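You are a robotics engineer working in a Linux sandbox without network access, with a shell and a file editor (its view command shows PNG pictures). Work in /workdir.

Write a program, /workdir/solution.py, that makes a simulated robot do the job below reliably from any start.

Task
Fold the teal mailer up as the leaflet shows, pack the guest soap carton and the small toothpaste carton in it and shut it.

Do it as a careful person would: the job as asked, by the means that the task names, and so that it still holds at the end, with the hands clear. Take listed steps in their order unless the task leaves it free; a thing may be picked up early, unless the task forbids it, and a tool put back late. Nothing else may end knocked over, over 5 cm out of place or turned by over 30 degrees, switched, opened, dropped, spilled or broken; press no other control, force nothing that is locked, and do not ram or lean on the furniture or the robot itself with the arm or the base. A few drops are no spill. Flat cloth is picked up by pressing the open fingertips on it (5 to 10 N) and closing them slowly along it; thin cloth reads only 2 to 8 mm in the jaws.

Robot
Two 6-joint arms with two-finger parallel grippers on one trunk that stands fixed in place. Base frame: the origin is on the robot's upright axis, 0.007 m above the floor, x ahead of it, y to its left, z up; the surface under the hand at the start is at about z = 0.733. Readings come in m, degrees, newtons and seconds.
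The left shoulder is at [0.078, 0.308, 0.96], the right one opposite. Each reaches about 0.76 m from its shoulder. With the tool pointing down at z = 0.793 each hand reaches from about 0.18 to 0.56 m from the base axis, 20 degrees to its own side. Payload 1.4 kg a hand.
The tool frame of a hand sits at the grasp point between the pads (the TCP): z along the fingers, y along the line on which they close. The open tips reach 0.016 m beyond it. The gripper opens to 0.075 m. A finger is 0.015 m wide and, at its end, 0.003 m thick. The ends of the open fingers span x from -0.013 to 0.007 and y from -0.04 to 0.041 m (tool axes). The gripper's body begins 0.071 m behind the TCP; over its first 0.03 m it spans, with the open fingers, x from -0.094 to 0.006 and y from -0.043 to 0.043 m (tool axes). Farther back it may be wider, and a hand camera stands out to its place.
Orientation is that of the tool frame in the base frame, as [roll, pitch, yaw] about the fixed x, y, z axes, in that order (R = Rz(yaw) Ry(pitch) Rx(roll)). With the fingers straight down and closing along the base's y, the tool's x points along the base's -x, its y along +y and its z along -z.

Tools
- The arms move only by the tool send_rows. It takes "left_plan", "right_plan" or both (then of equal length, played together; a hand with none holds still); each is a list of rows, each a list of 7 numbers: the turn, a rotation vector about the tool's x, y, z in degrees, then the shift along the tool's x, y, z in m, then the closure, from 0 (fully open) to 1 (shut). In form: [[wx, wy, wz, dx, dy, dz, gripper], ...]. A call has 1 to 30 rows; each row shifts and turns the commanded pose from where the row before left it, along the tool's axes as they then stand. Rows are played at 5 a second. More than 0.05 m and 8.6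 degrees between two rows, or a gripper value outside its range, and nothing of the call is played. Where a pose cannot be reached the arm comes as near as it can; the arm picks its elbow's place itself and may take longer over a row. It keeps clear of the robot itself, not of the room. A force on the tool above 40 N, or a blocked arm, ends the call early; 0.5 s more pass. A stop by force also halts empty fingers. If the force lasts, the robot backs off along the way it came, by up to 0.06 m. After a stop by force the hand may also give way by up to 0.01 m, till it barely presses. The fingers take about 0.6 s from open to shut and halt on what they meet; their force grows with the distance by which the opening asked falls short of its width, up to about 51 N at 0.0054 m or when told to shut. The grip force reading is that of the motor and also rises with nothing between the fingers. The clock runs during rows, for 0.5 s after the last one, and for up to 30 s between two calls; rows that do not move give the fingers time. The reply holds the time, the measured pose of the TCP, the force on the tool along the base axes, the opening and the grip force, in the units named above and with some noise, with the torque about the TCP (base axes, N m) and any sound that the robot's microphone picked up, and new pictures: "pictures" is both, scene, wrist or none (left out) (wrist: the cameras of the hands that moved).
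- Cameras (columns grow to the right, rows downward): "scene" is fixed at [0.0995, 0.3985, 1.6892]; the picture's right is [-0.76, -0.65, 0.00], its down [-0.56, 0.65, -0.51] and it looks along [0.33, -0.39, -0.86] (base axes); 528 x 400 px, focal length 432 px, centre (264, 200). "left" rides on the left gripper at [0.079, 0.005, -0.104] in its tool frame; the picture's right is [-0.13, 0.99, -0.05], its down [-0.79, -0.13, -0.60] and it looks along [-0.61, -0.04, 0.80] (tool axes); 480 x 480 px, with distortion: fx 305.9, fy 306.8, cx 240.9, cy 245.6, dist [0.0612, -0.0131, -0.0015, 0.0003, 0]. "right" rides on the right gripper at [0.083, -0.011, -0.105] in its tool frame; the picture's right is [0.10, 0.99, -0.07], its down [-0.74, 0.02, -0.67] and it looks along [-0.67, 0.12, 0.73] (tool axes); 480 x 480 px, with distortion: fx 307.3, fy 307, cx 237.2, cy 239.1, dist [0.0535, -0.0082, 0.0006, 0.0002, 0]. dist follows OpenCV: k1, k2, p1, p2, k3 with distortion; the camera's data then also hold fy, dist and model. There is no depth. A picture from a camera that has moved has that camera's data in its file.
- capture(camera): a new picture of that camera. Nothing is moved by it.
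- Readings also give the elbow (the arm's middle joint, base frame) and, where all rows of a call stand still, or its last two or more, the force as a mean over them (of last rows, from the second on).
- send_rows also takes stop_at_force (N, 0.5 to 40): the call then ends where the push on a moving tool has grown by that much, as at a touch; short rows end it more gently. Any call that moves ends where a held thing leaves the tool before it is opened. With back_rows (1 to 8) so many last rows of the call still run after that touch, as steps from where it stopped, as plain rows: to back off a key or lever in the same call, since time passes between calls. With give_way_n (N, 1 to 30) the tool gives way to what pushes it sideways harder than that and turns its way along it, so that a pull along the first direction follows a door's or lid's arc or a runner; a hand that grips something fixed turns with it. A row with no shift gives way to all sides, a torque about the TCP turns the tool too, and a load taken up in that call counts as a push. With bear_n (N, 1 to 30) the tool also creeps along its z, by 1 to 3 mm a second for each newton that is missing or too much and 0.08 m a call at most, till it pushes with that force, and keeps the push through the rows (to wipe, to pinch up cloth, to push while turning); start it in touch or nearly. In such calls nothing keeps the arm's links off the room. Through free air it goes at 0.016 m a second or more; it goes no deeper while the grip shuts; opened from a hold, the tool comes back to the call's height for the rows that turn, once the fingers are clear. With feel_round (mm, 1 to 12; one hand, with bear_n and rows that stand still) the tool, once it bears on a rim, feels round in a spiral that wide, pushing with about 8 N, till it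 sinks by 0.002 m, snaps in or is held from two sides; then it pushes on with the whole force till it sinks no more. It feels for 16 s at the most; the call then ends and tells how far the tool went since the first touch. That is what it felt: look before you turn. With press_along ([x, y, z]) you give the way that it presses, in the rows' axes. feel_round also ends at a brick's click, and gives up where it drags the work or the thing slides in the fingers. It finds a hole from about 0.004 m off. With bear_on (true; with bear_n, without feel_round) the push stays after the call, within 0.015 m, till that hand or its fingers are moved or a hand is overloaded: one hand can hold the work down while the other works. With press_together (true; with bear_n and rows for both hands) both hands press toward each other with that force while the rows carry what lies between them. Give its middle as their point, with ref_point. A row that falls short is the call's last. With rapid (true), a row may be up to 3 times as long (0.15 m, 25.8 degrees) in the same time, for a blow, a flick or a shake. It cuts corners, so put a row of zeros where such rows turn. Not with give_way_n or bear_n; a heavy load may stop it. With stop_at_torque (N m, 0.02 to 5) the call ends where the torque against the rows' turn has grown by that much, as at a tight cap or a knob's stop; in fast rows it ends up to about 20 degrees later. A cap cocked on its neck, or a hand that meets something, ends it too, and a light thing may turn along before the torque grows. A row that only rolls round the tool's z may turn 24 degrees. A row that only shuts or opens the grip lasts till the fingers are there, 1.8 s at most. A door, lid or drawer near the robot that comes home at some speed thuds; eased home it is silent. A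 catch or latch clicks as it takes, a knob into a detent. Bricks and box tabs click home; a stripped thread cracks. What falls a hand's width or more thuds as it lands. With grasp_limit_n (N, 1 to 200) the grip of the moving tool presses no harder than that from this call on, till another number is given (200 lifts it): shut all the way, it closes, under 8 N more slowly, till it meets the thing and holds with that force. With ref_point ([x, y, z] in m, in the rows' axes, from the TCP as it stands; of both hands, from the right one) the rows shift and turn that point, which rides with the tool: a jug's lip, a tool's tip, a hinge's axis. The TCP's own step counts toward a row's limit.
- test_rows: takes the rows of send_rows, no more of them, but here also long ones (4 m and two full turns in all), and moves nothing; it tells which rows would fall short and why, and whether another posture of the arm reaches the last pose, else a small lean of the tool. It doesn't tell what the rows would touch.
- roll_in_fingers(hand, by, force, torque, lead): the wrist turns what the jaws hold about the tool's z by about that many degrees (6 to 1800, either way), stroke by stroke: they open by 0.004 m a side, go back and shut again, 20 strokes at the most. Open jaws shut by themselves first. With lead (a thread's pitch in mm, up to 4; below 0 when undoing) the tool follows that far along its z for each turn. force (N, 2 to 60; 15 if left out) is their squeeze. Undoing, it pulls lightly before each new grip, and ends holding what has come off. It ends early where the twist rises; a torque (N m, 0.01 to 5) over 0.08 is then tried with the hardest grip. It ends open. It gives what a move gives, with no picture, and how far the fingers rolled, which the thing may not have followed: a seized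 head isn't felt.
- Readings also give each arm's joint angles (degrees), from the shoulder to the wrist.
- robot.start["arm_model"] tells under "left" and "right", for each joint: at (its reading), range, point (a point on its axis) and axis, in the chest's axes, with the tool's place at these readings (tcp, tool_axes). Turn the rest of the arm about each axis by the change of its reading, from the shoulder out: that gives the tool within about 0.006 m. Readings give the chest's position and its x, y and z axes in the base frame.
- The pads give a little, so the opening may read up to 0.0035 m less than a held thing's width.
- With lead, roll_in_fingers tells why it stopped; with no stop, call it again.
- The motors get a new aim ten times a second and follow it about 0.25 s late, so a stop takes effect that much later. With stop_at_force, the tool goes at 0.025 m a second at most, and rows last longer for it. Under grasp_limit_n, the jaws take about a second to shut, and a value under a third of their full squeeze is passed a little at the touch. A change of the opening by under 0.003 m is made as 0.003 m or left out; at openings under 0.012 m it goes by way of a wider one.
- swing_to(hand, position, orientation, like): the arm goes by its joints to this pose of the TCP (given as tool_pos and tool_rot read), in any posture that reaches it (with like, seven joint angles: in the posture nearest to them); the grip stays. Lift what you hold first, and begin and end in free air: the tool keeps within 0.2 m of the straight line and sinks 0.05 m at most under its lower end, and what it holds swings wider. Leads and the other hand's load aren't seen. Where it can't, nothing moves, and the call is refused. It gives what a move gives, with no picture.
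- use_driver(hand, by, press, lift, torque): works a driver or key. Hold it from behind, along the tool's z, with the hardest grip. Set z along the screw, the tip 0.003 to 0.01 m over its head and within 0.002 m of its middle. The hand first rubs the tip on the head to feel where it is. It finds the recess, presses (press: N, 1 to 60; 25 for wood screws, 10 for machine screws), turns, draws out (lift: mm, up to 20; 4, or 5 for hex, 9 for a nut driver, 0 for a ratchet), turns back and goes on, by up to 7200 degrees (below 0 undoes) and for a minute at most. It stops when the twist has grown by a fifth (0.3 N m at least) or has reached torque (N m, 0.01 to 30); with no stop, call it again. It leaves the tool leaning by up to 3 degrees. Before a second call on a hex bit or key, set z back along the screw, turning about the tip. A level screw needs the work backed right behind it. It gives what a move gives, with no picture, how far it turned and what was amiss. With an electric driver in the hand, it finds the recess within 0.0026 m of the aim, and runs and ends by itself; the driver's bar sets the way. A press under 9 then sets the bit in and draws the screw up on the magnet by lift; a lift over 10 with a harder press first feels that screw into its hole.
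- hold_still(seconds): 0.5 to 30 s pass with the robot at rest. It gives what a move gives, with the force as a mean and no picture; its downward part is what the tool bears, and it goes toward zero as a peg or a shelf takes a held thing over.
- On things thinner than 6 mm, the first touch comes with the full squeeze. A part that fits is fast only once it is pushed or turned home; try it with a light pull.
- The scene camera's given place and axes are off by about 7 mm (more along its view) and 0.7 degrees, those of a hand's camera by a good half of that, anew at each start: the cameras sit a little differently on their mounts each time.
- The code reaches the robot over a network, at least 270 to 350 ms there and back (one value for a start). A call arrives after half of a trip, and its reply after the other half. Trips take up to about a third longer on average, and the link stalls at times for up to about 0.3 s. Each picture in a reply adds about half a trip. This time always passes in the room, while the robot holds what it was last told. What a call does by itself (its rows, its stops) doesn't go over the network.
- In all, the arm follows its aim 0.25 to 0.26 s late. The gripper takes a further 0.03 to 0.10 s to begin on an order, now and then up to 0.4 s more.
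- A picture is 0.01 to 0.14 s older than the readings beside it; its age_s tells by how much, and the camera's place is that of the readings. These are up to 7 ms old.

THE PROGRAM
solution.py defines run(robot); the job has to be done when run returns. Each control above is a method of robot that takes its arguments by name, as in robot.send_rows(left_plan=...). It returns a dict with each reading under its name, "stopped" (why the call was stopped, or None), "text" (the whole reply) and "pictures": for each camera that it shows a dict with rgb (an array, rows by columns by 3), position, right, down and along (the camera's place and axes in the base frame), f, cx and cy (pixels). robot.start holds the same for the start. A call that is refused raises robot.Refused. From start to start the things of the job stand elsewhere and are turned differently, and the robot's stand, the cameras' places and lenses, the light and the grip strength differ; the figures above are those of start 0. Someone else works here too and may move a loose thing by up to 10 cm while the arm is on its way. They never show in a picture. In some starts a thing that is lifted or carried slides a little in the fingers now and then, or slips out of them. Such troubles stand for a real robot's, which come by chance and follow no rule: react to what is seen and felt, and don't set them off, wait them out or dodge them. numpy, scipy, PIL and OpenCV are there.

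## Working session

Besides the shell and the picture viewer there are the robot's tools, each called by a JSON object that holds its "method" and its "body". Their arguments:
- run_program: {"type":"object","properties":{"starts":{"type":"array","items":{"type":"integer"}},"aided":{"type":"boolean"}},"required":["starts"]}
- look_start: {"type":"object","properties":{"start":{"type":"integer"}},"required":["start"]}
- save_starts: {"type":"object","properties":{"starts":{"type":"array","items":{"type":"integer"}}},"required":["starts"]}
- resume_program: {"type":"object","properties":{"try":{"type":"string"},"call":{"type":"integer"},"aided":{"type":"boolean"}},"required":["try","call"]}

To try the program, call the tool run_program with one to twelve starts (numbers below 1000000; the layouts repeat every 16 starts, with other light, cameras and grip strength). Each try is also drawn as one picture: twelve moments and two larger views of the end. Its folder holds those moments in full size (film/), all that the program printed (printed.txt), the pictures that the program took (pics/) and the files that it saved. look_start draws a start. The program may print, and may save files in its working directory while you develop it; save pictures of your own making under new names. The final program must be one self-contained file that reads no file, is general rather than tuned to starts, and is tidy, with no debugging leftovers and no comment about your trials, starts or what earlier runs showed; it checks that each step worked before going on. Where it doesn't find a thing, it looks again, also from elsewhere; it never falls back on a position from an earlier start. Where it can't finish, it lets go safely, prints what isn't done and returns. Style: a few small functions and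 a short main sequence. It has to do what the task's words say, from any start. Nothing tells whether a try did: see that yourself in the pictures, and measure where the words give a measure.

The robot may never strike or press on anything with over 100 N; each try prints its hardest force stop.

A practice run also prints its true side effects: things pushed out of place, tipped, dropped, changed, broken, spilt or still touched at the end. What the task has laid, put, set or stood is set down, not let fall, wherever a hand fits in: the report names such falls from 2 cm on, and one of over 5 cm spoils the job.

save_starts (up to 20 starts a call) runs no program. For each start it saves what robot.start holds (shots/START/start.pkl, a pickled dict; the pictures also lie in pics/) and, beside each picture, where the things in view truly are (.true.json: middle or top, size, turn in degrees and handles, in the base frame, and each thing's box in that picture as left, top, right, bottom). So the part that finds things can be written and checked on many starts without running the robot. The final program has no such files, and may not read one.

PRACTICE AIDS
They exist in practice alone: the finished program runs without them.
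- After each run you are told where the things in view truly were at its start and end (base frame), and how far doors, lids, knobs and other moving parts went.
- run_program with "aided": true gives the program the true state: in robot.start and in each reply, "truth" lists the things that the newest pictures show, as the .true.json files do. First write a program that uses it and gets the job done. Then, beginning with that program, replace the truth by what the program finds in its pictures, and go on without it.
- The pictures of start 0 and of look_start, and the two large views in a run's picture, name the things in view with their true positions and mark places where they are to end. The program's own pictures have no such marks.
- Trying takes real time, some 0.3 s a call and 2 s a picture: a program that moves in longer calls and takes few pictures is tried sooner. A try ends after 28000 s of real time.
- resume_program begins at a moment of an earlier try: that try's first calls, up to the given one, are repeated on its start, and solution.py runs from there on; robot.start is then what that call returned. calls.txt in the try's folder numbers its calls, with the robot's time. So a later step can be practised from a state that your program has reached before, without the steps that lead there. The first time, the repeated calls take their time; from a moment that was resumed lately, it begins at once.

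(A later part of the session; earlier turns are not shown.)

```bash
cd /workdir && wc -l src/* && cat src/c_6lid.py
```

```text
  238 src/a_motion.py
  446 src/b_vision.py
  124 src/c_1base.py
  142 src/c_2cartons.py
  135 src/c_3walls.py
   64 src/c_4ears.py
   83 src/c_5sides.py
  141 src/c_6lid.py
   28 src/c_7main.py
  275 src/dev.py
 1676 total

    # ------------------------------------------------------------ the lid

    def at_lid(self, hand, out, ahead, gap):
        """A hand that points across at the upright lid, its jaws' middle so far ahead of it."""
        lid = self.eyes.panel('lid') @ pose([0, 170, 0], turn([-90, 0, 0]))
        return Stop(lid @ pose([out * SIGN[hand], -ahead, 0], fork(hand, 72)), gap=gap)

    def hold_lid(self, hand):
        self.arms.move({hand: [self.at_lid(hand, 165, 60, 60), self.at_lid(hand, 165, 0, 60)]}, speed=150, rest=2)
        self.arms.move({hand: [self.at_lid(hand, 66, 0, 60), self.at_lid(hand, 66, 0, 0)]}, rest=5)

    def at_flap(self, angle):
        """A frame on the flap's crease: like the box's, but for the flap's turn."""
        return self.eyes.panel('lid') @ pose(PANELS['flap'].hinge, turn([angle - 90, 0, 0]))

    def break_flap(self, hand):
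        """Take the flap in the jaws and roll it over the crease's first stiffness."""
        def stop(angle, out, gap):
            return Stop(self.at_flap(angle) @ pose([out * SIGN[hand], 0, 26], fork(hand, 80)), gap=gap)

        self.arms.move({hand: [self.at([170 * SIGN[hand], -10, 190], fork(hand, 60), gap=50), stop(0, 130, 50)]}, speed=150)
        self.arms.move({hand: [stop(0, 52, 50), stop(0, 52, 0)]}, rest=5)
        self.arms.move({hand: [stop(angle, 52, 0) for angle in (18, 36, 54, 72)]}, rest=5)
        self.arms.move({hand: [stop(58, 52, 0), stop(42, 52, 0), stop(42, 52, 30), stop(42, 105, 30)]})

    def fold_flap(self, hand):
        """Push the flap down with one finger, and squeeze it on the lid; it springs back to a right angle."""
        def stop(angle, radius, gap, force=0, out=10):
            flap, lid = self.at_flap(angle), self.at_flap(0)[:3, :3]
            middle = apply(flap, [out * SIGN[hand], 3, radius]) + lid[:, 1] * gap / 2
            return Stop(pose(middle, lid @ fork(hand, 50 - angle / 12)), -force * self.at_flap(angle - 15)[:3, 1], gap)

        self.arms.move({hand: [stop(25, 58, 62, out=95), stop(25, 46, 62)]})
        self.arms.move({hand: [stop(45, 41, 62, 1), stop(65, 41, 62, 3), stop(85, 41, 62, 3), stop(105, 41, 62, 3),
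                               stop(122, 41, 54, 2), stop(133, 41, 42, 2)]}, speed=30, rest=8)
        self.arms.move({hand: [stop(100, 43, 62), stop(60, 50, 62), stop(45, 55, 62, out=150)]}, speed=60)
        self.eyes.expect('flap', 76, 5)

    def fold_wing(self, hand):
        """Push the wing round with one finger, and squeeze it flat on the lid; it springs back to over a right angle."""
        arms, holder, flat = self.arms, OTHER[hand], 1 - UP
        for further in 0, 5, -5:
            arms.move({hand: [self.at_lid(hand, out, ahead, 0) for out, ahead in ((160, 0), (160, -25), (123, -20), (123, 8))]}, speed=50)
            force = 3 * self.eyes.panel('lid')[:3, 2]
            for out, ahead, gap in ROUND_WING:
                goal = pose(5 * UP - arms.lag(holder) * flat) @ self.at_lid(hand, out, ahead + further - gap / 2, gap).pose
                arms.move({hand: [Stop(goal, force, gap)], holder: [Stop(arms.goal[holder], -.7 * force)]}, speed=50)
                force = np.clip(force + arms.lag(hand) * flat / 5, -6, 6)
            arms.move({hand: [self.at_lid(hand, 50, 2, 0)], holder: [Stop(arms.goal[holder])]}, rest=12)
            if 3.5 < arms.width(hand) < 11:
                self.eyes.expect('wing' + SIDE[hand], 175, 3)
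                return
            arms.move({hand: [self.at_lid(hand, 55, 2, 60), self.at_lid(hand, 160, 2, 60)]})
        raise Trouble(f'the {hand} wing does not fold')

    def break_lid(self):
        """Roll the lid forward with both hands, which hold the wings; then let the wings go."""
        for angle in 15, 30, 45, 58, 45, 31:
            self.eyes.expect('lid', angle, 5)
            self.arms.move({h: [self.at_lid(h, 50, 2, 0)] for h in HANDS}, rest=12 * (angle > 50))
        self.arms.move({h: [self.at_lid(h, *spot) for spot in ((51, 3, 14), (65, 4, 16), (70, 9, 40), (78, 12, 58), (120, 12, 60))]
                        for h in HANDS}, speed=30)
        for side in '+-':
            self.eyes.expect('wing' + side, 102, 5)

    def tuck(self):
        """Lower the lid with one finger, while the other leads the flap in behind the front wall. Tells whether it is down."""
        arms, eyes = self.arms, self.eyes

        def stop(lid, flap, radius, force, away=0):
            eyes.expect('lid', lid, 4)
            front = apply(inverse(self.frame) @ self.at_flap(flap), [5, 2, radius])
            span = apply(inverse(self.frame) @ eyes.panel('lid'), [5, 182, -2]) - front
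            rot = fork('right', 46 - lid / 6, max(np.degrees(np.arctan(span[2] / span[1])), -8))
            gap = min(np.linalg.norm(span), FULL_OPEN)
            return self.at(front - rot[:, 1] * gap / 2 + away * UP, rot, force, gap)

        hold = self.press([-86, -25, 64], blade('left', 58, 20), 14)
        lid, flap = eyes.angle('lid'), eyes.angle('flap')
        arms.move({'left': hold, 'right': [self.at([130, -10, 185], fork('right', 40), gap=72), stop(lid, flap, 45, 0 * UP, 25)]})
        for key in ((lid, flap, 45, [0, 0, -1]), (30, 84, 45, [0, 2, -2]), (37, 99, 45, [0, 2, -2]), (45, 114, 45, [0, 2, -2]), (55, 114, 45, [0, 1.5, -2]),
                    (64, 113, 40, [0, 1.5, -3]), (71, 108, 30, [0, 1, -4]), (77, 70, 24, [0, 0, -4])):
            arms.move({'right': [stop(*key)]}, speed=30, rest=2)
        down = (inverse(self.frame) @ arms.where('right'))[2, 3] < 88
        if not down:
            arms.move({'right': [stop(lid, flap, 45, 0 * UP, 25)]}, speed=40)
        arms.move({'left': [hold[1], hold[0], self.at([-190, -60, 120], aim(35, 35), gap=60)]})
        if down:
            arms.move({'right': [stop(83, 30, 20, -4 * UP)]}, speed=30, rest=10)
            arms.move({'right': [stop(82, 5, 26, 0 * UP), stop(82, 5, 26, 0 * UP, 50)]}, speed=40)
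        return down

    def press_lid(self):
        spot, rot = np.array([0, -35, 66]), blade('right', 30)
        self.arms.move({'right': [self.at(spot + 60 * UP, rot, gap=0), *self.press(spot, rot, 10)]}, speed=60, rest=25)
        self.arms.move({'right': [self.at(spot, rot), self.at(spot + 45 * UP, rot)]}, speed=30)

    def is_flush(self):
        """Sight along the top of the mailer from both sides: it has to be level, with nothing standing out."""
        self.arms.move({h: [self.at([150 * s, -40, 115], fork(h, 40)), self.at([115 * s, -40, 97], fork(h, 68), gap=FULL_OPEN)]
                        for h, s in SIGN.items()}, rest=2)
        points = np.mgrid[:1, -40:40:25, 40:100:.5].T[:, :, 0]
        teal = [sample(view.teal, view.pixels(apply(self.frame, points))) > .5 for view in map(self.eyes.shoot, HANDS)]
        tops = (teal * points[..., 2]).max(1).mean(0)
        return tops.min() > 55 and np.ptp(tops) < 4.5

    def fold_lid(self):
        self.view()
        self.centre()
        self.hold_lid('left')
        self.break_flap('right')
        self.fold_flap('right')
        self.fold_wing('right')
        self.arms.move({'left': [self.at_lid('left', 66, 0, 40), self.at_lid('left', 160, 0, 40)]})
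        self.fold_wing('left')
        self.break_lid()
        self.view()
        self.require(45, 105, 'flap')
        self.require(75, 135, 'wing+', 'wing-')

    def shut_lid(self):
        for _ in range(4):
            if self.eyes.angle('lid') > 70 or self.tuck():
                self.press_lid()
                if self.is_flush():
                    return
            self.watch(*HANDS)
            self.eyes.gauge({'lid': (25, 40, 55, 70, 84), 'flap': (74, 74, 74, 110, 96)})
            self.see(*CAMERAS)
        raise Trouble('the lid does not stay shut')

    def give_up(self, hand):
        """Set down what a hand carries, let go and draw it back."""
        arms, T = self.arms, self.arms.goal[hand]
        if hand == self.laden:
            with suppress(Trouble):
                arms.move({hand: [Stop(pose((self.eyes.x[2] + 8 - T[2, 3]) * UP) @ T)]}, stop_at_force=10)
        T = arms.goal[hand]
        arms.move({hand: [Stop(T, gap=min(arms.width(hand) + 25, FULL_OPEN))]}, rest=3, grasp_limit_n=200)
        arms.move({hand: [Stop(pose(20 * UP) @ T @ pose(-70 * UP))]})
```

```bash
cd /workdir && cat src/a_motion.py src/c_1base.py
```

```text
"""Fold the teal mailer, pack the soap and the toothpaste, and shut the lid.

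Lengths are in mm and angles in degrees. A pose is a 4 x 4 matrix; a hand's pose is that of its fingertips.
The box frame sits in the middle of the mailer's floor: x to its right wall, y to its back wall, z up.
"""
import re
from collections import namedtuple
from contextlib import suppress
from itertools import product

import cv2
import numpy as np
from scipy.ndimage import map_coordinates
from scipy.optimize import least_squares
from scipy.spatial.transform import Rotation

HANDS = ('left', 'right')
CAMERAS = ('scene', *HANDS)
SIGN = {'left': -1, 'right': 1}


class Trouble(Exception):
    """A step could not be done."""


# ---------------------------------------------------------------- geometry

def unit(v):
    v = np.asarray(v, float)
    return v / np.maximum(np.linalg.norm(v, axis=-1, keepdims=True), 1e-9)


def flat_distance(points, spot):
    return np.linalg.norm((points - spot)[..., :2], axis=-1)


def cos(a):
    return np.cos(np.radians(a))


def sin(a):
    return np.sin(np.radians(a))


def turn(rotvec):
    return cv2.Rodrigues(np.radians(np.asarray(rotvec, float)))[0]


def rotvec(rot):
    return Rotation.from_matrix(rot).as_rotvec(degrees=True)


def pose(pos=(0, 0, 0), rot=np.eye(3)):
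    T = np.eye(4)
    T[:3, :3], T[:3, 3] = rot, pos
    return T


def inverse(T):
    return pose(-T[:3, 3] @ T[:3, :3], T[:3, :3].T)


def apply(T, points):
    return np.asarray(points, float) @ T[:3, :3].T + T[:3, 3]


def about(point, rot):
    return pose(point - rot @ point, rot)


def blend(A, B, t):
    return pose(A[:3, 3] + t * (B - A)[:3, 3], A[:3, :3] @ turn(t * rotvec(A[:3, :3].T @ B[:3, :3])))


def aim(heading, lean=0, roll=0):
    """Fingers down, then leaned to point toward the heading. With no roll the camera looks that way too."""
    return turn([0, 0, heading]) @ turn([0, 180 - lean, 0]) @ turn([0, 0, roll])


def lean_of(T):
    return np.degrees(np.arcsin(-T[2, 0]))


# ---------------------------------------------------------------- arm kinematics

UPPER_ARM, FOREARM, ELBOW_BEND, WRIST_LINK = 264, 252.24, 13.76, 74
WRIST_TO_TIP, TIP_TO_TCP = np.array([45, 0, 182.3]), pose([-1, 0, -16])
JOINT_LIMITS = np.array([[-140, -86, 24, -86, -86, -116], [140, 116, 173, 86, 86, 116]])
JOINT_FRICTION = np.array([.5, 1.25, .8, .7, .8, .7])
JOINT_STIFFNESS = np.array([80, 80, 80, 10, 10, 10])
FULL_OPEN = 75
CAMERA, BODY_FRONT = (80, 0, -123), 195


def shoulder(hand):
    return np.array([60, -300 * SIGN[hand], 960])


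def forward(hand, q):
    slopes = np.array([q[1], q[1] + q[2] - ELBOW_BEND, q[1] + q[2] + q[3]])
    links = np.array([UPPER_ARM, FOREARM, WRIST_LINK])
    out, up = 20 + links @ sin(slopes), links @ cos(slopes)
    rot = turn([0, 0, q[0]]) @ turn([0, slopes[2], 0]) @ turn([q[4], 0, 0]) @ turn([0, 0, q[5]])
    return pose(shoulder(hand) + [out * cos(q[0]), out * sin(q[0]), up] + rot @ WRIST_TO_TIP, rot)


def joints(hand, T):
    """The joint angles for a pose, and how many degrees are left to the nearest limit."""
    wrist = T[:3, 3] - T[:3, :3] @ WRIST_TO_TIP - shoulder(hand)
    yaw = np.arctan2(wrist[1], wrist[0])
    M = turn([0, 0, -np.degrees(yaw)]) @ T[:3, :3]
    pitch = np.arctan2(M[0, 2], M[2, 2]) % (2 * np.pi)
    out, up = np.hypot(*wrist[:2]) - 20 - WRIST_LINK * np.sin(pitch), wrist[2] - WRIST_LINK * np.cos(pitch)
    span = np.hypot(out, up)
    bend = np.arccos(np.clip((span ** 2 - UPPER_ARM ** 2 - FOREARM ** 2) / (2 * UPPER_ARM * FOREARM), -1, 1))
    lift = np.arctan2(out, up) - np.arctan2(FOREARM * np.sin(bend), UPPER_ARM + FOREARM * np.cos(bend))
    elbow = bend + np.radians(ELBOW_BEND)
    q = np.degrees([yaw, lift, elbow, pitch - lift - elbow, -np.arcsin(np.clip(M[1, 2], -1, 1)),
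                    np.arctan2(M[1, 0], M[1, 1])])
    return q, min(*(q - JOINT_LIMITS[0]), *(JOINT_LIMITS[1] - q))


def levers(hand, q):
    """How far the tips go for each joint's turn, in m a radian."""
    return np.array([(forward(hand, q + d) - forward(hand, q - d))[:3, 3] for d in np.eye(6)]) / np.radians(2000)


Stop = namedtuple('Stop', 'pose force gap speed', defaults=(np.zeros(3), None, None))


class Arms:
    """Both arms: paths of the fingertips, with the joints' offsets and friction made up for."""

    def __init__(self, robot):
        self.robot, self.reply, self.clicks = robot, robot.start, 0
        self.offset = {h: np.zeros(6) for h in HANDS}
        self.command = {h: self.reading(h) for h in HANDS}
        self.goal = dict(self.command)
        self.gap = {h: FULL_OPEN for h in HANDS}
        self.lead = {h: np.zeros(6) for h in HANDS}
        self.force = {h: np.zeros(3) for h in HANDS}

    def reading(self, hand):
        rot = Rotation.from_euler('xyz', self.reply[hand + '_tool_rot'], degrees=True).as_matrix()
        return pose(np.array(self.reply[hand + '_tool_pos']) * 1000, rot) @ inverse(TIP_TO_TCP)

    def where(self, hand):
        return forward(hand, joints(hand, self.reading(hand))[0] + self.offset[hand])

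    def lag(self, hand):
        return (self.goal[hand] - self.where(hand))[:3, 3]

    def width(self, hand):
        return self.reply[hand + '_gripper_width'] * 1000

    def now(self, hand):
        return Stop(self.goal[hand], self.force[hand], self.gap[hand])

    def correct(self, hand, offset):
        self.goal[hand] = forward(hand, joints(hand, self.goal[hand])[0] + offset - self.offset[hand])
        self.offset[hand] = offset

    def swing(self, hand, T):
        """Set the command outright to a pose given as the motors read it."""
        tcp = T @ TIP_TO_TCP
        angles = Rotation.from_matrix(tcp[:3, :3]).as_euler('xyz', degrees=True)
        self.reply = self.robot.swing_to(hand=hand, position=(tcp[:3, 3] / 1000).tolist(), orientation=angles.tolist())
        self.begin_at(hand, T)

    def begin_at(self, hand, T):
        self.command[hand], self.lead[hand], self.force[hand] = T, np.zeros(6), np.zeros(3)
        self.goal[hand] = forward(hand, joints(hand, T)[0] + self.offset[hand])

    def within_reach(self, hand, T):
        """The pose, turned a little about the fingertips if it would take a joint past its limit."""
        q, (low, high) = joints(hand, T)[0], JOINT_LIMITS + self.offset[hand]
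        if np.allclose(forward(hand, q.clip(low, high)), T, atol=1e-3):
            return T

        def miss(angles):
            error = inverse(T) @ forward(hand, angles)
            return np.r_[4 * error[:3, 3], rotvec(error[:3, :3])]

        nearest = least_squares(miss, q.clip(low, high), bounds=(low, high), ftol=1e-3)
        if np.linalg.norm(nearest.fun) > 15:
            raise Trouble(f'a place is out of the {hand} hand\'s reach')
        return forward(hand, nearest.x)

    def step(self, hand, stop):
        """The TCP's step that takes the hand on to a stop: each joint's command leads by its friction and its load."""
        q, room = joints(hand, stop.pose)
        self.lead[hand] = np.clip(self.lead[hand] + (q - joints(hand, self.goal[hand])[0]) / .1, -1, 1)
        load = np.degrees(levers(hand, q) @ stop.force / JOINT_STIFFNESS) if stop.force.any() else 0
        command = forward(hand, q - self.offset[hand] + self.lead[hand] * JOINT_FRICTION + load)
        step = inverse(self.command[hand] @ TIP_TO_TCP) @ command @ TIP_TO_TCP
        self.goal[hand], self.command[hand], self.force[hand], self.gap[hand] = stop.pose, command, stop.force, stop.gap
        return step

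    def send(self, moments, **options):
        """Play the first of some moments, each with a stop for every hand that moves. Returns those left to play."""
        plans, ends = {h + '_plan': [] for h in moments[0]}, []
        for moment in moments[:24]:
            steps = {h: self.step(h, stop) for h, stop in moment.items()}
            n = int(max(max(np.linalg.norm(rotvec(T[:3, :3])) / 8, np.linalg.norm(T[:3, 3]) / 48) for T in steps.values())) + 1
            for hand, T in steps.items():
                spin, closure = rotvec(T[:3, :3]) / n, 1 - self.gap[hand] / FULL_OPEN
                plans[hand + '_plan'] += [np.r_[spin, T[:3, 3] @ turn(spin * k) / n / 1000, closure].round(7).tolist() for k in range(n)]
            ends.append(len(plans[hand + '_plan']))
        self.reply = self.robot.send_rows(pictures='none', **plans, **options)
        self.clicks += self.reply['text'].count('click')
        stopped = self.reply['stopped'] or ''
        if not stopped and 'short' not in self.reply['text']:
            return moments[24:]
        idle = {hand: self.now(hand) for hand in HANDS}
        for hand in HANDS:
            self.begin_at(hand, self.reading(hand))
        if 'left the tool' not in stopped:
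            raise Trouble(f'a move ended early: {stopped}')
        played = np.searchsorted(ends, int(re.search(r'row (\d+)', stopped)[1]))
        return [idle | moment for moment in moments[played:]]

    def move(self, paths, speed=100, rest=1, **options):
        """Lead the hands through their lists of stops together, at so many mm a second."""
        moments = [{h: self.now(h) for h in paths}]
        for i in range(max(map(len, paths.values()))):
            legs = {h: (moments[-1][h], path[min(i, len(path) - 1)]) for h, path in paths.items()}
            n = max(max(np.linalg.norm((b.pose - a.pose)[:3, 3]) * 5 / (b.speed or speed),
                        np.linalg.norm(rotvec(a.pose[:3, :3].T @ b.pose[:3, :3])) / 4 + np.linalg.norm(b.force - a.force) / 3, 1)
                    for a, b in legs.values())
            for t in np.linspace(0, 1, int(np.ceil(n)) + 1)[1:]:
                moments.append({h: Stop(self.within_reach(h, blend(a.pose, b.pose, t)), a.force + t * (b.force - a.force),
                                        a.gap if b.gap is None else a.gap + t * (b.gap - a.gap)) for h, (a, b) in legs.items()})
        moments = moments[1:] + moments[-1:] * rest
        while moments:
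            moments = self.send(moments, **options)

    def squeeze(self, hand, force):
        self.move({hand: [Stop(self.goal[hand], gap=0)]}, rest=6, grasp_limit_n=force)


# ---------------------------------------------------------------- the job

OTHER = {'left': 'right', 'right': 'left'}
SIDE = {'left': '-', 'right': '+'}
UP = np.array([0, 0, 1.])
BENCH = turn([0, 0, -90])
BLANK_MIDDLE = np.array([0, 50, 0])
BLANK_AHEAD, TRAY_AHEAD, SHOULDER_PLATE, WALL_LINE = 406, 425, 170, -22
GENTLE_GRIP = 8

# Where the hands first look at the blank from: out to the side, ahead, height, heading, lean and roll.
SURVEY = [(190, -50, 160, 20, 0, 0), (170, 0, 90, 70, 20, 0), (150, -20, 70, 90, 30, 80)]

# Where the left hand looks over the bench from (the right one mirrors it): x, y, heading, lean and sideways tilt.
LOOKOUTS = [(430, 170, 90, -15, -20), (280, 170, 45, 15, 0), (280, 320, 45, 15, 0), (380, 400, 45, 30, 0), (280, 400, 45, 0, 20)]

# The way of the jaws at a side wall: x and z of the inner fingertip, the hand's lean and the gap.
ROLL_OVER = [(65, 113, 33, 0), (53, 100, 20, 36), (47, 85, 10, 68), (44, 67, 6, 68), (44, 49, 2, 63),
             (49, 32, 0, 52), (59, 22, 0, 39), (68, 20, 0, 28)]

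# The way of the front fingertip round a wing: out from the lid's middle, ahead of the lid, and the gap.
ROUND_WING = [(119, 20, 0), (115, 28, 0), (108, 32, 0), (99, 34, 4), (89, 35, 36), (78, 36, 66), (65, 33, 62), (55, 22, 40)]


def blade(hand, lean, tilt=0):
    """Pointing across from the hand's own side, one finger over the other, the camera toward the robot."""
    return turn([tilt, 0, 0]) @ aim(90 + 90 * SIGN[hand], lean, 90 * SIGN[hand])


def fork(hand, lean, tilt=0):
    """Pointing across from the hand's own side, the fingers side by side, the camera under the hand."""
    return turn([tilt, 0, 0]) @ aim(90 + 90 * SIGN[hand], lean)


def arc(radius, angle):
    return radius * np.array([cos(angle), 0, sin(angle)])


class Job:
    def __init__(self, robot):
        self.arms = Arms(robot)
        self.eyes = Tracker(self.arms)
        self.ahead, self.bare, self.laden, self.cartons = None, None, None, {}

    @property
    def frame(self):
        """The box frame, turned by quarters so that x points to the robot's right."""
        return self.eyes.box @ pose(rot=turn([0, 0, -90 * round(self.eyes.x[5] / 90 + 1)]))

    def at(self, point, rot, force=(0, 0, 0), gap=None, speed=None):
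        frame = self.frame
        return Stop(frame @ pose(point, rot), frame[:3, :3] @ force, gap, speed)

    def press(self, point, rot, force):
        return [self.at(point + 25 * UP, rot, gap=0), self.at(point - 2 * UP, rot, speed=40), self.at(point, rot, -force * UP)]

    def stand_back(self, *hands):
        self.arms.move({h: [Stop(pose([325, -390 * SIGN[h], 930], aim(0)))] for h in hands}, speed=200, rest=2)

    def see(self, *cameras):
        """Look; where the mailer is not as expected, search for it."""
        if not (self.eyes.look(*cameras) or self.eyes.look(*CAMERAS)):
            self.eyes.search(130, 45, *CAMERAS)
            if not self.eyes.look(*CAMERAS):
                raise Trouble('the mailer is not to be seen as it should be')

    def watch(self, *hands):
        """Bring hands to where their cameras have the whole mailer in view."""
        middle = pose([max(self.eyes.x[0], 380), 0, self.eyes.x[2]], BENCH)
        self.arms.move({h: [Stop(middle @ pose([190 * SIGN[h], -60, 120], aim(90 + 55 * SIGN[h], 35)), gap=60)] for h in hands},
                       speed=150, rest=2)
        self.eyes.loosen(6, 3, 3)

    def view(self):
        self.watch(*HANDS)
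        self.see(*CAMERAS)

    def require(self, low, high, *names):
        """Check that the last pictures showed these panels folded to between two angles."""
        for name in names:
            found, due = self.eyes.support(self.eyes.views, self.eyes.x, name)
            if found < .3 * due - 2 or not low < self.eyes.angle(name) < high:
                raise Trouble(f'the {name} panel has not stayed folded')

    def survey(self):
        for hand in HANDS:
            self.arms.swing(hand, self.arms.reading(hand))
        self.stand_back(*HANDS)
        self.eyes.search(360, 180, 'scene')
        middle = pose(np.clip(self.eyes.x[:3], [380, -70, 0], [420, 70, 1000]), BENCH)
        for i, (out, ahead, height, heading, lean, roll) in enumerate(SURVEY):
            self.arms.move({h: [Stop(middle @ pose([out * s, ahead, height], aim(90 + heading * s, lean, roll * s)))]
                            for h, s in SIGN.items()}, speed=150, rest=2)
            if i == 0:
                self.eyes.search(300, 180, *CAMERAS)
            self.eyes.look(*CAMERAS)
        self.see(*CAMERAS)
        self.ahead = np.clip(apply(self.eyes.box, BLANK_MIDDLE)[0] - 20, 345, 410)

    def fold(self, hand, name, keys, force, limit=8):
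        """Push a panel round its crease, as hard as it takes, and tell whether the finger got there.

        A key holds the crease's angle, the spot of the blank that is pushed, and the hand's turn.
        """
        arms, eyes, crease = self.arms, self.eyes, PANELS[name]
        angles, poses = [key[0] for key in keys], [pose(*key[1:]) for key in keys]
        angle = angles[0]
        for _ in range(30):
            target = min(angle + 17, angles[-1])
            index, share = divmod(np.interp(target, angles, range(len(keys))) * .9999, 1)
            tips = blend(poses[int(index)], poses[int(index) + 1], share)
            eyes.expect(name, target, 5)
            panel = eyes.panel(name)
            goal = pose(apply(panel, tips[:3, 3]), (self.frame @ tips)[:3, :3])
            arms.move({hand: [Stop(goal, force * panel[:3, 2])]}, speed=60, rest=0)
            behind = arms.lag(hand) @ panel[:3, 2]
            angle = target - np.degrees(behind / np.linalg.norm(np.cross(tips[:3, 3] - crease.hinge, crease.axis)))
            force = max(force + .08 * behind, 0)
            if angle > angles[-1] - 5 or force > limit:
                break
        eyes.expect(name, angle, 5)
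        return angle > angles[-1] - 20 and np.linalg.norm(arms.lag(hand)) < 20
```

```bash
cd /workdir; cat src/c_2cartons.py src/c_7main.py; cat trc lg
```

```text
    # ------------------------------------------------------------ the cartons

    def scan(self):
        """Look over both ends of the bench for the cartons and for bare table."""
        maps = []
        for x, y, heading, lean, tilt in LOOKOUTS:
            self.arms.move({h: [Stop(pose([x, -y * s, 980], turn([-tilt * s, 0, 0]) @ aim(-heading * s, lean)), gap=0)]
                            for h, s in SIGN.items()}, speed=200, rest=2)
            maps += [TableMap(self.eyes, hand) for hand in HANDS]
        self.stand_back(*HANDS)
        maps += [TableMap(self.eyes, hand) for hand in HANDS]
        self.bare = bench_top(maps, self.eyes.x[:3])
        self.cartons = {carton: find_carton(maps, carton) for carton in (SOAP, TOOTHPASTE)}

    def grip_for(self, hand, spot):
        """The most upright grip across a carton that keeps the elbow bent, and a pose near it that has the carton in view."""
        grips = []
        for heading, lean, tilt in product((0, 180), (0, 15, 30, 40), (0, 10, -10, 20, -20)):
            grip = spot @ pose(7 * UP, turn([tilt, 0, 0]) @ aim(heading, lean))
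            camera = inverse(spot) @ pose(70 * UP) @ grip @ self.eyes.mount[hand]
            ray = camera[:3, :3] @ [0, -.33, 1]
            watch = pose(70 * UP + (ray[0] / ray[2] * (camera[2, 3] - 19) - camera[0, 3]) * spot[:3, 0]) @ grip
            (_, _, elbow, _, _, roll), room = joints(hand, grip)
            if min(room, joints(hand, watch)[1]) > 2 and apply(watch, CAMERA)[0] > BODY_FRONT:
                grips.append((lean + 2 * abs(tilt) + abs(roll) / 8 + 4 * max(45 - elbow, 0), grip, watch))
        if not grips:
            raise Trouble('a carton is out of reach')
        return min(grips, key=lambda found: found[0])[1:]

    def pick(self, carton):
        """Take a carton in the jaws of the nearer hand, and tell which that is."""
        arms = self.arms
        for _ in range(8):
            if self.cartons[carton] is None:
                self.scan()
                continue
            spot = self.cartons[carton]
            hand = HANDS[int(spot[1, 3] < 0)]
            watch = self.grip_for(hand, spot)[1]
            arms.move({hand: [Stop(watch, gap=FULL_OPEN)]}, speed=150, rest=3)
            seen = self.cartons[carton] = find_carton([TableMap(self.eyes, hand)], carton)
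            if seen is None or np.linalg.norm((seen - spot)[:3, 3]) > 15 or abs(seen[:3, 0] @ spot[:3, 1]) > sin(16):
                continue
            grip = self.grip_for(hand, seen)[0]
            arms.move({hand: [Stop(pose(30 * UP) @ grip), Stop(grip, speed=60)]}, rest=2)
            arms.squeeze(hand, GENTLE_GRIP)
            if self.holds(hand, carton):
                self.laden = hand
                return hand
            arms.move({hand: [Stop(grip, gap=FULL_OPEN)]}, rest=3, grasp_limit_n=200)
            arms.move({hand: [Stop(pose(50 * UP) @ grip)]})
        raise Trouble(f'the {carton.name} cannot be picked up')

    def holds(self, hand, carton):
        return 14 < self.arms.width(hand) < carton.width + 9

    def set_down(self, hand, carton, path, play):
        """Carry a carton along a path and let it go at the end. Tells whether it was still in the jaws."""
        arms = self.arms
        for T in path:
            arms.move({hand: [Stop(T)]}, speed=40 if T is path[-1] else 100)
            held = self.holds(hand, carton)
            if not held:
                break
        arms.move({hand: [Stop(T, gap=min(arms.width(hand) + play, FULL_OPEN))]}, rest=3, grasp_limit_n=200)
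        self.cartons[carton], self.laden = None, None
        arms.move({hand: [Stop(path[-2])]}, speed=60, rest=2)
        return held

    def in_the_way(self, points):
        """Where a carton would be hit by the blank or by the hands."""
        x, y = points[..., 0], points[..., 1]
        return (np.hypot(x - self.ahead, y) < 310) | (abs(y) < 405) & (x < 555)

    def make_room(self):
        """Set the cartons aside where they lie in the way."""
        self.scan()
        for carton in 3 * (SOAP, TOOTHPASTE):
            if self.cartons[carton] is not None and not self.in_the_way(self.cartons[carton][:3, 3]):
                continue
            hand = self.pick(carton)
            grip, level = self.arms.goal[hand], self.cartons[carton][2, 3]
            allowed = ~self.in_the_way(GRID) & (flat_distance(GRID, shoulder(hand)) < 520) & (abs(GRID[..., 1]) < 425)
            self.bare |= flat_distance(GRID, grip[:3, 3]) < 55
            spot = free_spot(self.bare, allowed, [self.ahead + 60, -400 * SIGN[hand], level])
            end = pose(spot + 6 * UP, BENCH @ fork(hand, lean_of(grip)))
            halfway = pose((grip + end)[:3, 3] / 2 + 15 * UP, aim(0, lean_of(grip)))
            halfway[0, 3] = min(halfway[0, 3], 500)
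            if self.set_down(hand, carton, [pose(14 * UP) @ grip, halfway, pose(15 * UP) @ end, end], 30):
                self.cartons[carton] = pose(spot, BENCH)
                self.bare &= flat_distance(GRID, spot) > 60
            self.arms.move({hand: [Stop(pose(50 * UP) @ end)]})
            self.stand_back(hand)

    def find_inside(self, hand, y):
        """Look into the mailer: how far to the right of the middle a carton lies along a line of its floor, or None."""
        self.arms.move({hand: [self.at([15 * SIGN[hand], -28, 140], fork(hand, 0, 10), gap=FULL_OPEN)]}, rest=2)
        self.eyes.loosen(3, 1.5)
        self.see(*HANDS)
        view, points = self.eyes.shoot(hand), np.mgrid[-80:81:2, y - 10:y + 11:2, 20:21].T[0]
        pixels = view.pixels(apply(self.frame, points))
        pale = sample(view.rgb[..., 0] * ~view.teal, pixels).mean(0)
        covered = points[0, (pale > .35 * pale.max()) & (sample(view.teal, pixels).mean(0) < .6), 0]
        return np.percentile(covered, [4, 96]).mean() if len(covered) > 15 else None

    def settle(self, hand, carton, path):
        """Shift a packed carton to the middle, clear of where the wings come down. Tells whether it lies inside."""
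        arms, gap = self.arms, self.arms.gap[hand]
        for _ in range(3):
            offset = self.find_inside(hand, path[-1, 1, 3])
            if offset is None or abs(offset) + carton.length / 2 < 60:
                break
            (above, low), shift = self.frame @ path[1:], pose(offset / 2 * self.frame[:3, 0])
            arms.move({hand: [Stop(shift @ above, gap=gap + 5), Stop(shift @ low, speed=40)]}, rest=2)
            arms.squeeze(hand, GENTLE_GRIP)
            self.set_down(hand, carton, [pose(8 * UP) @ low, inverse(shift) @ blend(low, above, .15), inverse(shift) @ low], 7)
            arms.move({hand: [Stop(above)]})
        return offset is not None

    def pack(self, carton):
        """Lay the soap along the back wall, or the toothpaste along the front wall."""
        arms = self.arms
        for _ in range(4):
            self.stand_back(*HANDS)
            hand = self.pick(carton)
            grip, s = arms.goal[hand], SIGN[hand]
            lean = lean_of(grip)
            y, tilt = (51 - arms.width(hand) / 2, 22) if carton is SOAP else (-22, 3)
            self.watch(OTHER[hand])
            arms.move({hand: [Stop(pose(14 * UP) @ grip), self.at([320 * s, 0, 22], aim(90 + 30 * s, lean)),
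                              self.at([200 * s, -15, 26], fork(hand, lean, 12))]}, rest=2)
            self.see(*CAMERAS)
            low = 9 + sin(tilt) * carton.width / 2
            path = np.array([*(pose([x, y - 1.9 * tilt, low + 88], fork(hand, lean, max(tilt, 12))) for x in (180 * s, 0)),
                             pose([0, y, low], fork(hand, lean, tilt))])
            self.set_down(hand, carton, list(self.frame @ path), 7)
            packed = self.settle(hand, carton, path)
            arms.move({hand: [Stop(self.frame @ path[0])]}, speed=150)
            if packed:
                return
        raise Trouble(f'the {carton.name} keeps slipping out')


STEPS = (
    ('find the mailer', Job.survey),
    ('make room', Job.make_room),
    ('fold the front and back walls up', Job.fold_walls),
    ('turn the mailer to the robot', Job.face_robot),
    ('fold the ears in', Job.fold_ears),
    ('roll the side walls over', Job.fold_sides),
    ('pack the soap', lambda job: job.pack(SOAP)),
    ('pack the toothpaste', lambda job: job.pack(TOOTHPASTE)),
    ('fold the flap and the wings', Job.fold_lid),
    ('shut the lid', Job.shut_lid),
)


def run(robot):
    job = Job(robot)
    for done, (_, step) in enumerate(STEPS):
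        try:
            step(job)
        except (Trouble, robot.Refused) as trouble:
            print(f'Stopped, as {trouble}. Not done:', '; '.join(name for name, _ in STEPS[done:]))
            for hand in HANDS:
                with suppress(Trouble, robot.Refused):
                    job.give_up(hand)
            return
    print('The mailer is folded, packed and shut.')
#!/bin/sh
awk -v n=$(grep "== ck $2 " runs/$1/log.txt | cut -d' ' -f5) '$1>n' runs/$1/trace.txt | sed 's/-0\([, ]\)/0\1/g' | tail -n +${4:-1} | head -${3:-20} | cut -c1-150
#!/bin/sh
# lg run ck nlines : log after checkpoint ; tr run ck nlines : trace
sed -n "/== ck $2 /,\$p" runs/$1/log.txt | cut -c1-180 | head -${3:-12}
```

```bash
cd /workdir && ./trc 087_start51 8 90
```

```text
369 watch l-190,-44,119 F0,0,1 w60 r188,-77,123 F-1,1,-3 w59
373 hold_lid l-168,59,111 F1,0,0 w60
374 hold_lid l-66,57,110 F-1,0,0 w2 back=90 sx=450
375 break_flap r128,58,197 F1,0,2 w50
376 break_flap r47,58,196 F2,-1,1 w2 X=420
377 break_flap r50,35,180 F1,-1,1 w2 Y=-3 flap=71 px=402 py=-13 sy=0
378 break_flap r50,35,180 F1,-1,1 w2
379 break_flap r107,46,192 F-1,1,0 w30 flap=37
380 fold_flap r4,77,218 F0,1,-1 w62
381 fold_flap r5,44,153 F0,2,-3 w42 flap=128
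382 fold_flap r151,55,215 F-1,1,-1 w62 flap=70
383 fold_wing r121,53,108 F2,-2,2 w0 py=-11 wingR=9
384 fold_wing l-65,54,111 F0,2,-1 w2 r119,32,113 F1,-3,1 w0 X=414 Z=744 px=396 py=-13 pyaw=93 pz=755 sx=444 sy=-2 sz=755 wingR=21
385 fold_wing l-63,52,111 F-1,2,0 w2 r118,24,114 F0,-2,0 w0 X=411 Y=-5 px=393 sx=441 wingR=30 yaw=-87
386 fold_wing l-64,52,110 F-1,2,0 w2 r112,18,114 F0,-2,0 w0 Z=742 pz=753 sz=753 wingR=47
387 fold_wing l-64,52,110 F-1,1,0 w2 r101,17,116 F0,-1,1 w4 wingR=64
388 fold_wing l-64,52,110 F-1,1,0 w2 r92,34,118 F-1,0,0 w36 X=413 px=395 sx=443 wingR=80
389 fold_wing l-63,54,110 F-2,0,0 w2 r80,47,117 F0,-1,0 w66 X=415 px=397 sx=445 wingR=100 yaw=-86
390 fold_wing l-64,54,110 F-1,0,0 w2 r66,46,114 F0,0,1 w62 pyaw=95 wingR=119
391 fold_wing l-64,54,109 F-2,-1,0 w2 r59,53,115 F0,1,0 w40 X=417 px=399 wingR=144
392 fold_wing l-66,56,110 F-1,0,0 w2 r51,53,113 F-1,1,0 w6 X=420 Y=1 px=402 py=-9 sx=449 sy=3 wingR=172
393 fold_lid l-167,60,112 F4,2,-2 w40 X=425 Y=5 px=407 py=-5 pyaw=93 sx=455 sy=6
394 fold_wing l-128,56,107 F1,-1,0 w0 X=424 Y=7 px=405 py=-2 sx=453 sy=9 wingL=17
395 fold_wing l-125,33,109 F0,-3,1 w0 r46,56,113 F1,2,1 w6 X=421 Y=10 px=403 py=0 sx=451 sy=12 wingL=44
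396 fold_wing l-122,24,111 F2,-1,1 w0 r45,56,113 F1,2,1 w6 wingL=56
397 fold_wing l-114,21,113 F2,0,1 w0 r44,55,113 F1,1,1 w6 wingL=66
398 fold_wing l-106,25,117 F2,0,0 w4 r44,56,113 F1,0,1 w6 X=423 px=405 sx=453 wingL=77
399 fold_wing l-97,43,117 F3,0,0 w36 r47,60,114 F0,-1,1 w6 X=430 Y=8 px=411 sx=459 sy=10 wingL=56 yaw=-87
400 fold_wing l-77,54,118 F0,0,1 w66 r46,60,113 F1,-1,1 w6 wingL=38
401 fold_wing l-67,57,117 F0,1,0 w63 r45,60,113 F1,-1,1 w6 Y=10
402 fold_wing l-59,62,120 F0,0,0 w40 r45,60,113 F2,-2,1 w6
403 fold_wing l-57,61,120 F5,1,-3 w34 r46,60,113 F2,-1,1 w5 lid=0 syaw=-88 wingL=36
404 fold_wing l-165,59,111 F3,1,-1 w60 wingL=38
405 fold_wing l-124,50,109 F0,0,0 w0 wingL=40
406 fold_wing l-124,27,110 F0,-1,1 w0 r47,61,113 F2,1,1 w6 wingL=59
407 fold_wing l-118,23,113 F1,1,0 w0 r46,61,114 F2,-1,1 w6 X=432 px=413 sx=461 wingL=38
408 fold_wing l-112,26,116 F0,0,0 w0 r46,61,114 F2,-1,1 w6
409 fold_wing l-103,26,117 F0,0,0 w4 r46,61,114 F2,-2,1 w6 py=2 pyaw=91 wingL=36
410 fold_wing l-96,40,116 F1,1,0 w36 r46,62,114 F2,-2,1 w5 X=433 sx=463 wingL=3 yaw=-89
411 fold_wing l-85,50,117 F2,1,-1 w66 r50,66,114 F1,-2,1 w5 X=441 px=421 pyaw=88 sx=470 syaw=-92 wingL=-16 yaw=-92
412 fold_wing l-75,60,117 F6,3,-1 w61 r57,70,114 F-2,-3,-1 w6 X=448 Y=5 px=427 py=-2 pyaw=86 sx=477 sy=3 syaw=-94 wingL=-13 yaw=-94
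413 fold_wing l-50,61,119 F4,2,0 w39 r55,69,113 F-3,-3,0 w6 Y=8 py=2 pyaw=84 sy=5 wingL=-6
414 fold_wing l-51,63,119 F-1,-2,-1 w0 r53,66,114 F0,-1,0 w5 X=442 flap=68 px=422 pyaw=86 sx=471 sy=7
415 fold_wing l-165,58,112 F3,1,-1 w60 Y=12 py=5 sy=11 wingL=-0
416 fold_wing l-123,47,109 F0,0,0 w0 syaw=-92
417 fold_wing l-117,41,113 F-2,-2,1 w0 r50,67,114 F1,0,2 w5 yaw=-92
418 fold_wing l-116,42,115 F-1,-1,0 w0 r49,67,113 F2,-1,2 w5
419 fold_wing l-110,42,116 F0,0,0 w0 r49,66,113 F2,-2,2 w5
420 fold_wing l-100,39,115 F-1,0,0 w4 r49,66,114 F2,-2,2 w5
421 fold_wing l-91,58,118 F0,0,0 w36 r49,66,113 F2,-2,2 w5 px=420 pyaw=88 wingL=-3
422 fold_wing l-82,62,119 F2,2,-2 w65 r56,72,113 F-1,-3,1 w5 X=450 Y=7 px=429 py=0 pyaw=85 sx=479 sy=5 syaw=-94 wingL=-13 yaw=-94
423 fold_wing l-70,73,119 F7,4,-2 w62 r62,77,113 F-3,-4,0 w6 X=458 Y=2 px=436 py=-3 pyaw=83 sx=486 sy=-1 syaw=-96 yaw=-97
424 fold_wing l-62,88,118 F11,4,-2 w40 r66,78,113 F-6,-4,-2 w6 X=462 Y=-2 innerL=97 px=440 py=-6 sx=491 sy=-5 wingL=-9
425 fold_wing l-54,60,110 F0,-1,1 w0 r54,71,113 F0,-2,1 w5 X=450 Y=8 px=429 py=3 pyaw=86 sx=479 sy=7 syaw=-93 wingL=5 yaw=-94
426 fold_wing l-164,60,112 F2,0,-1 w60 X=447 Y=12 px=426 py=7 sx=476 sy=11 wingL=-1
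```

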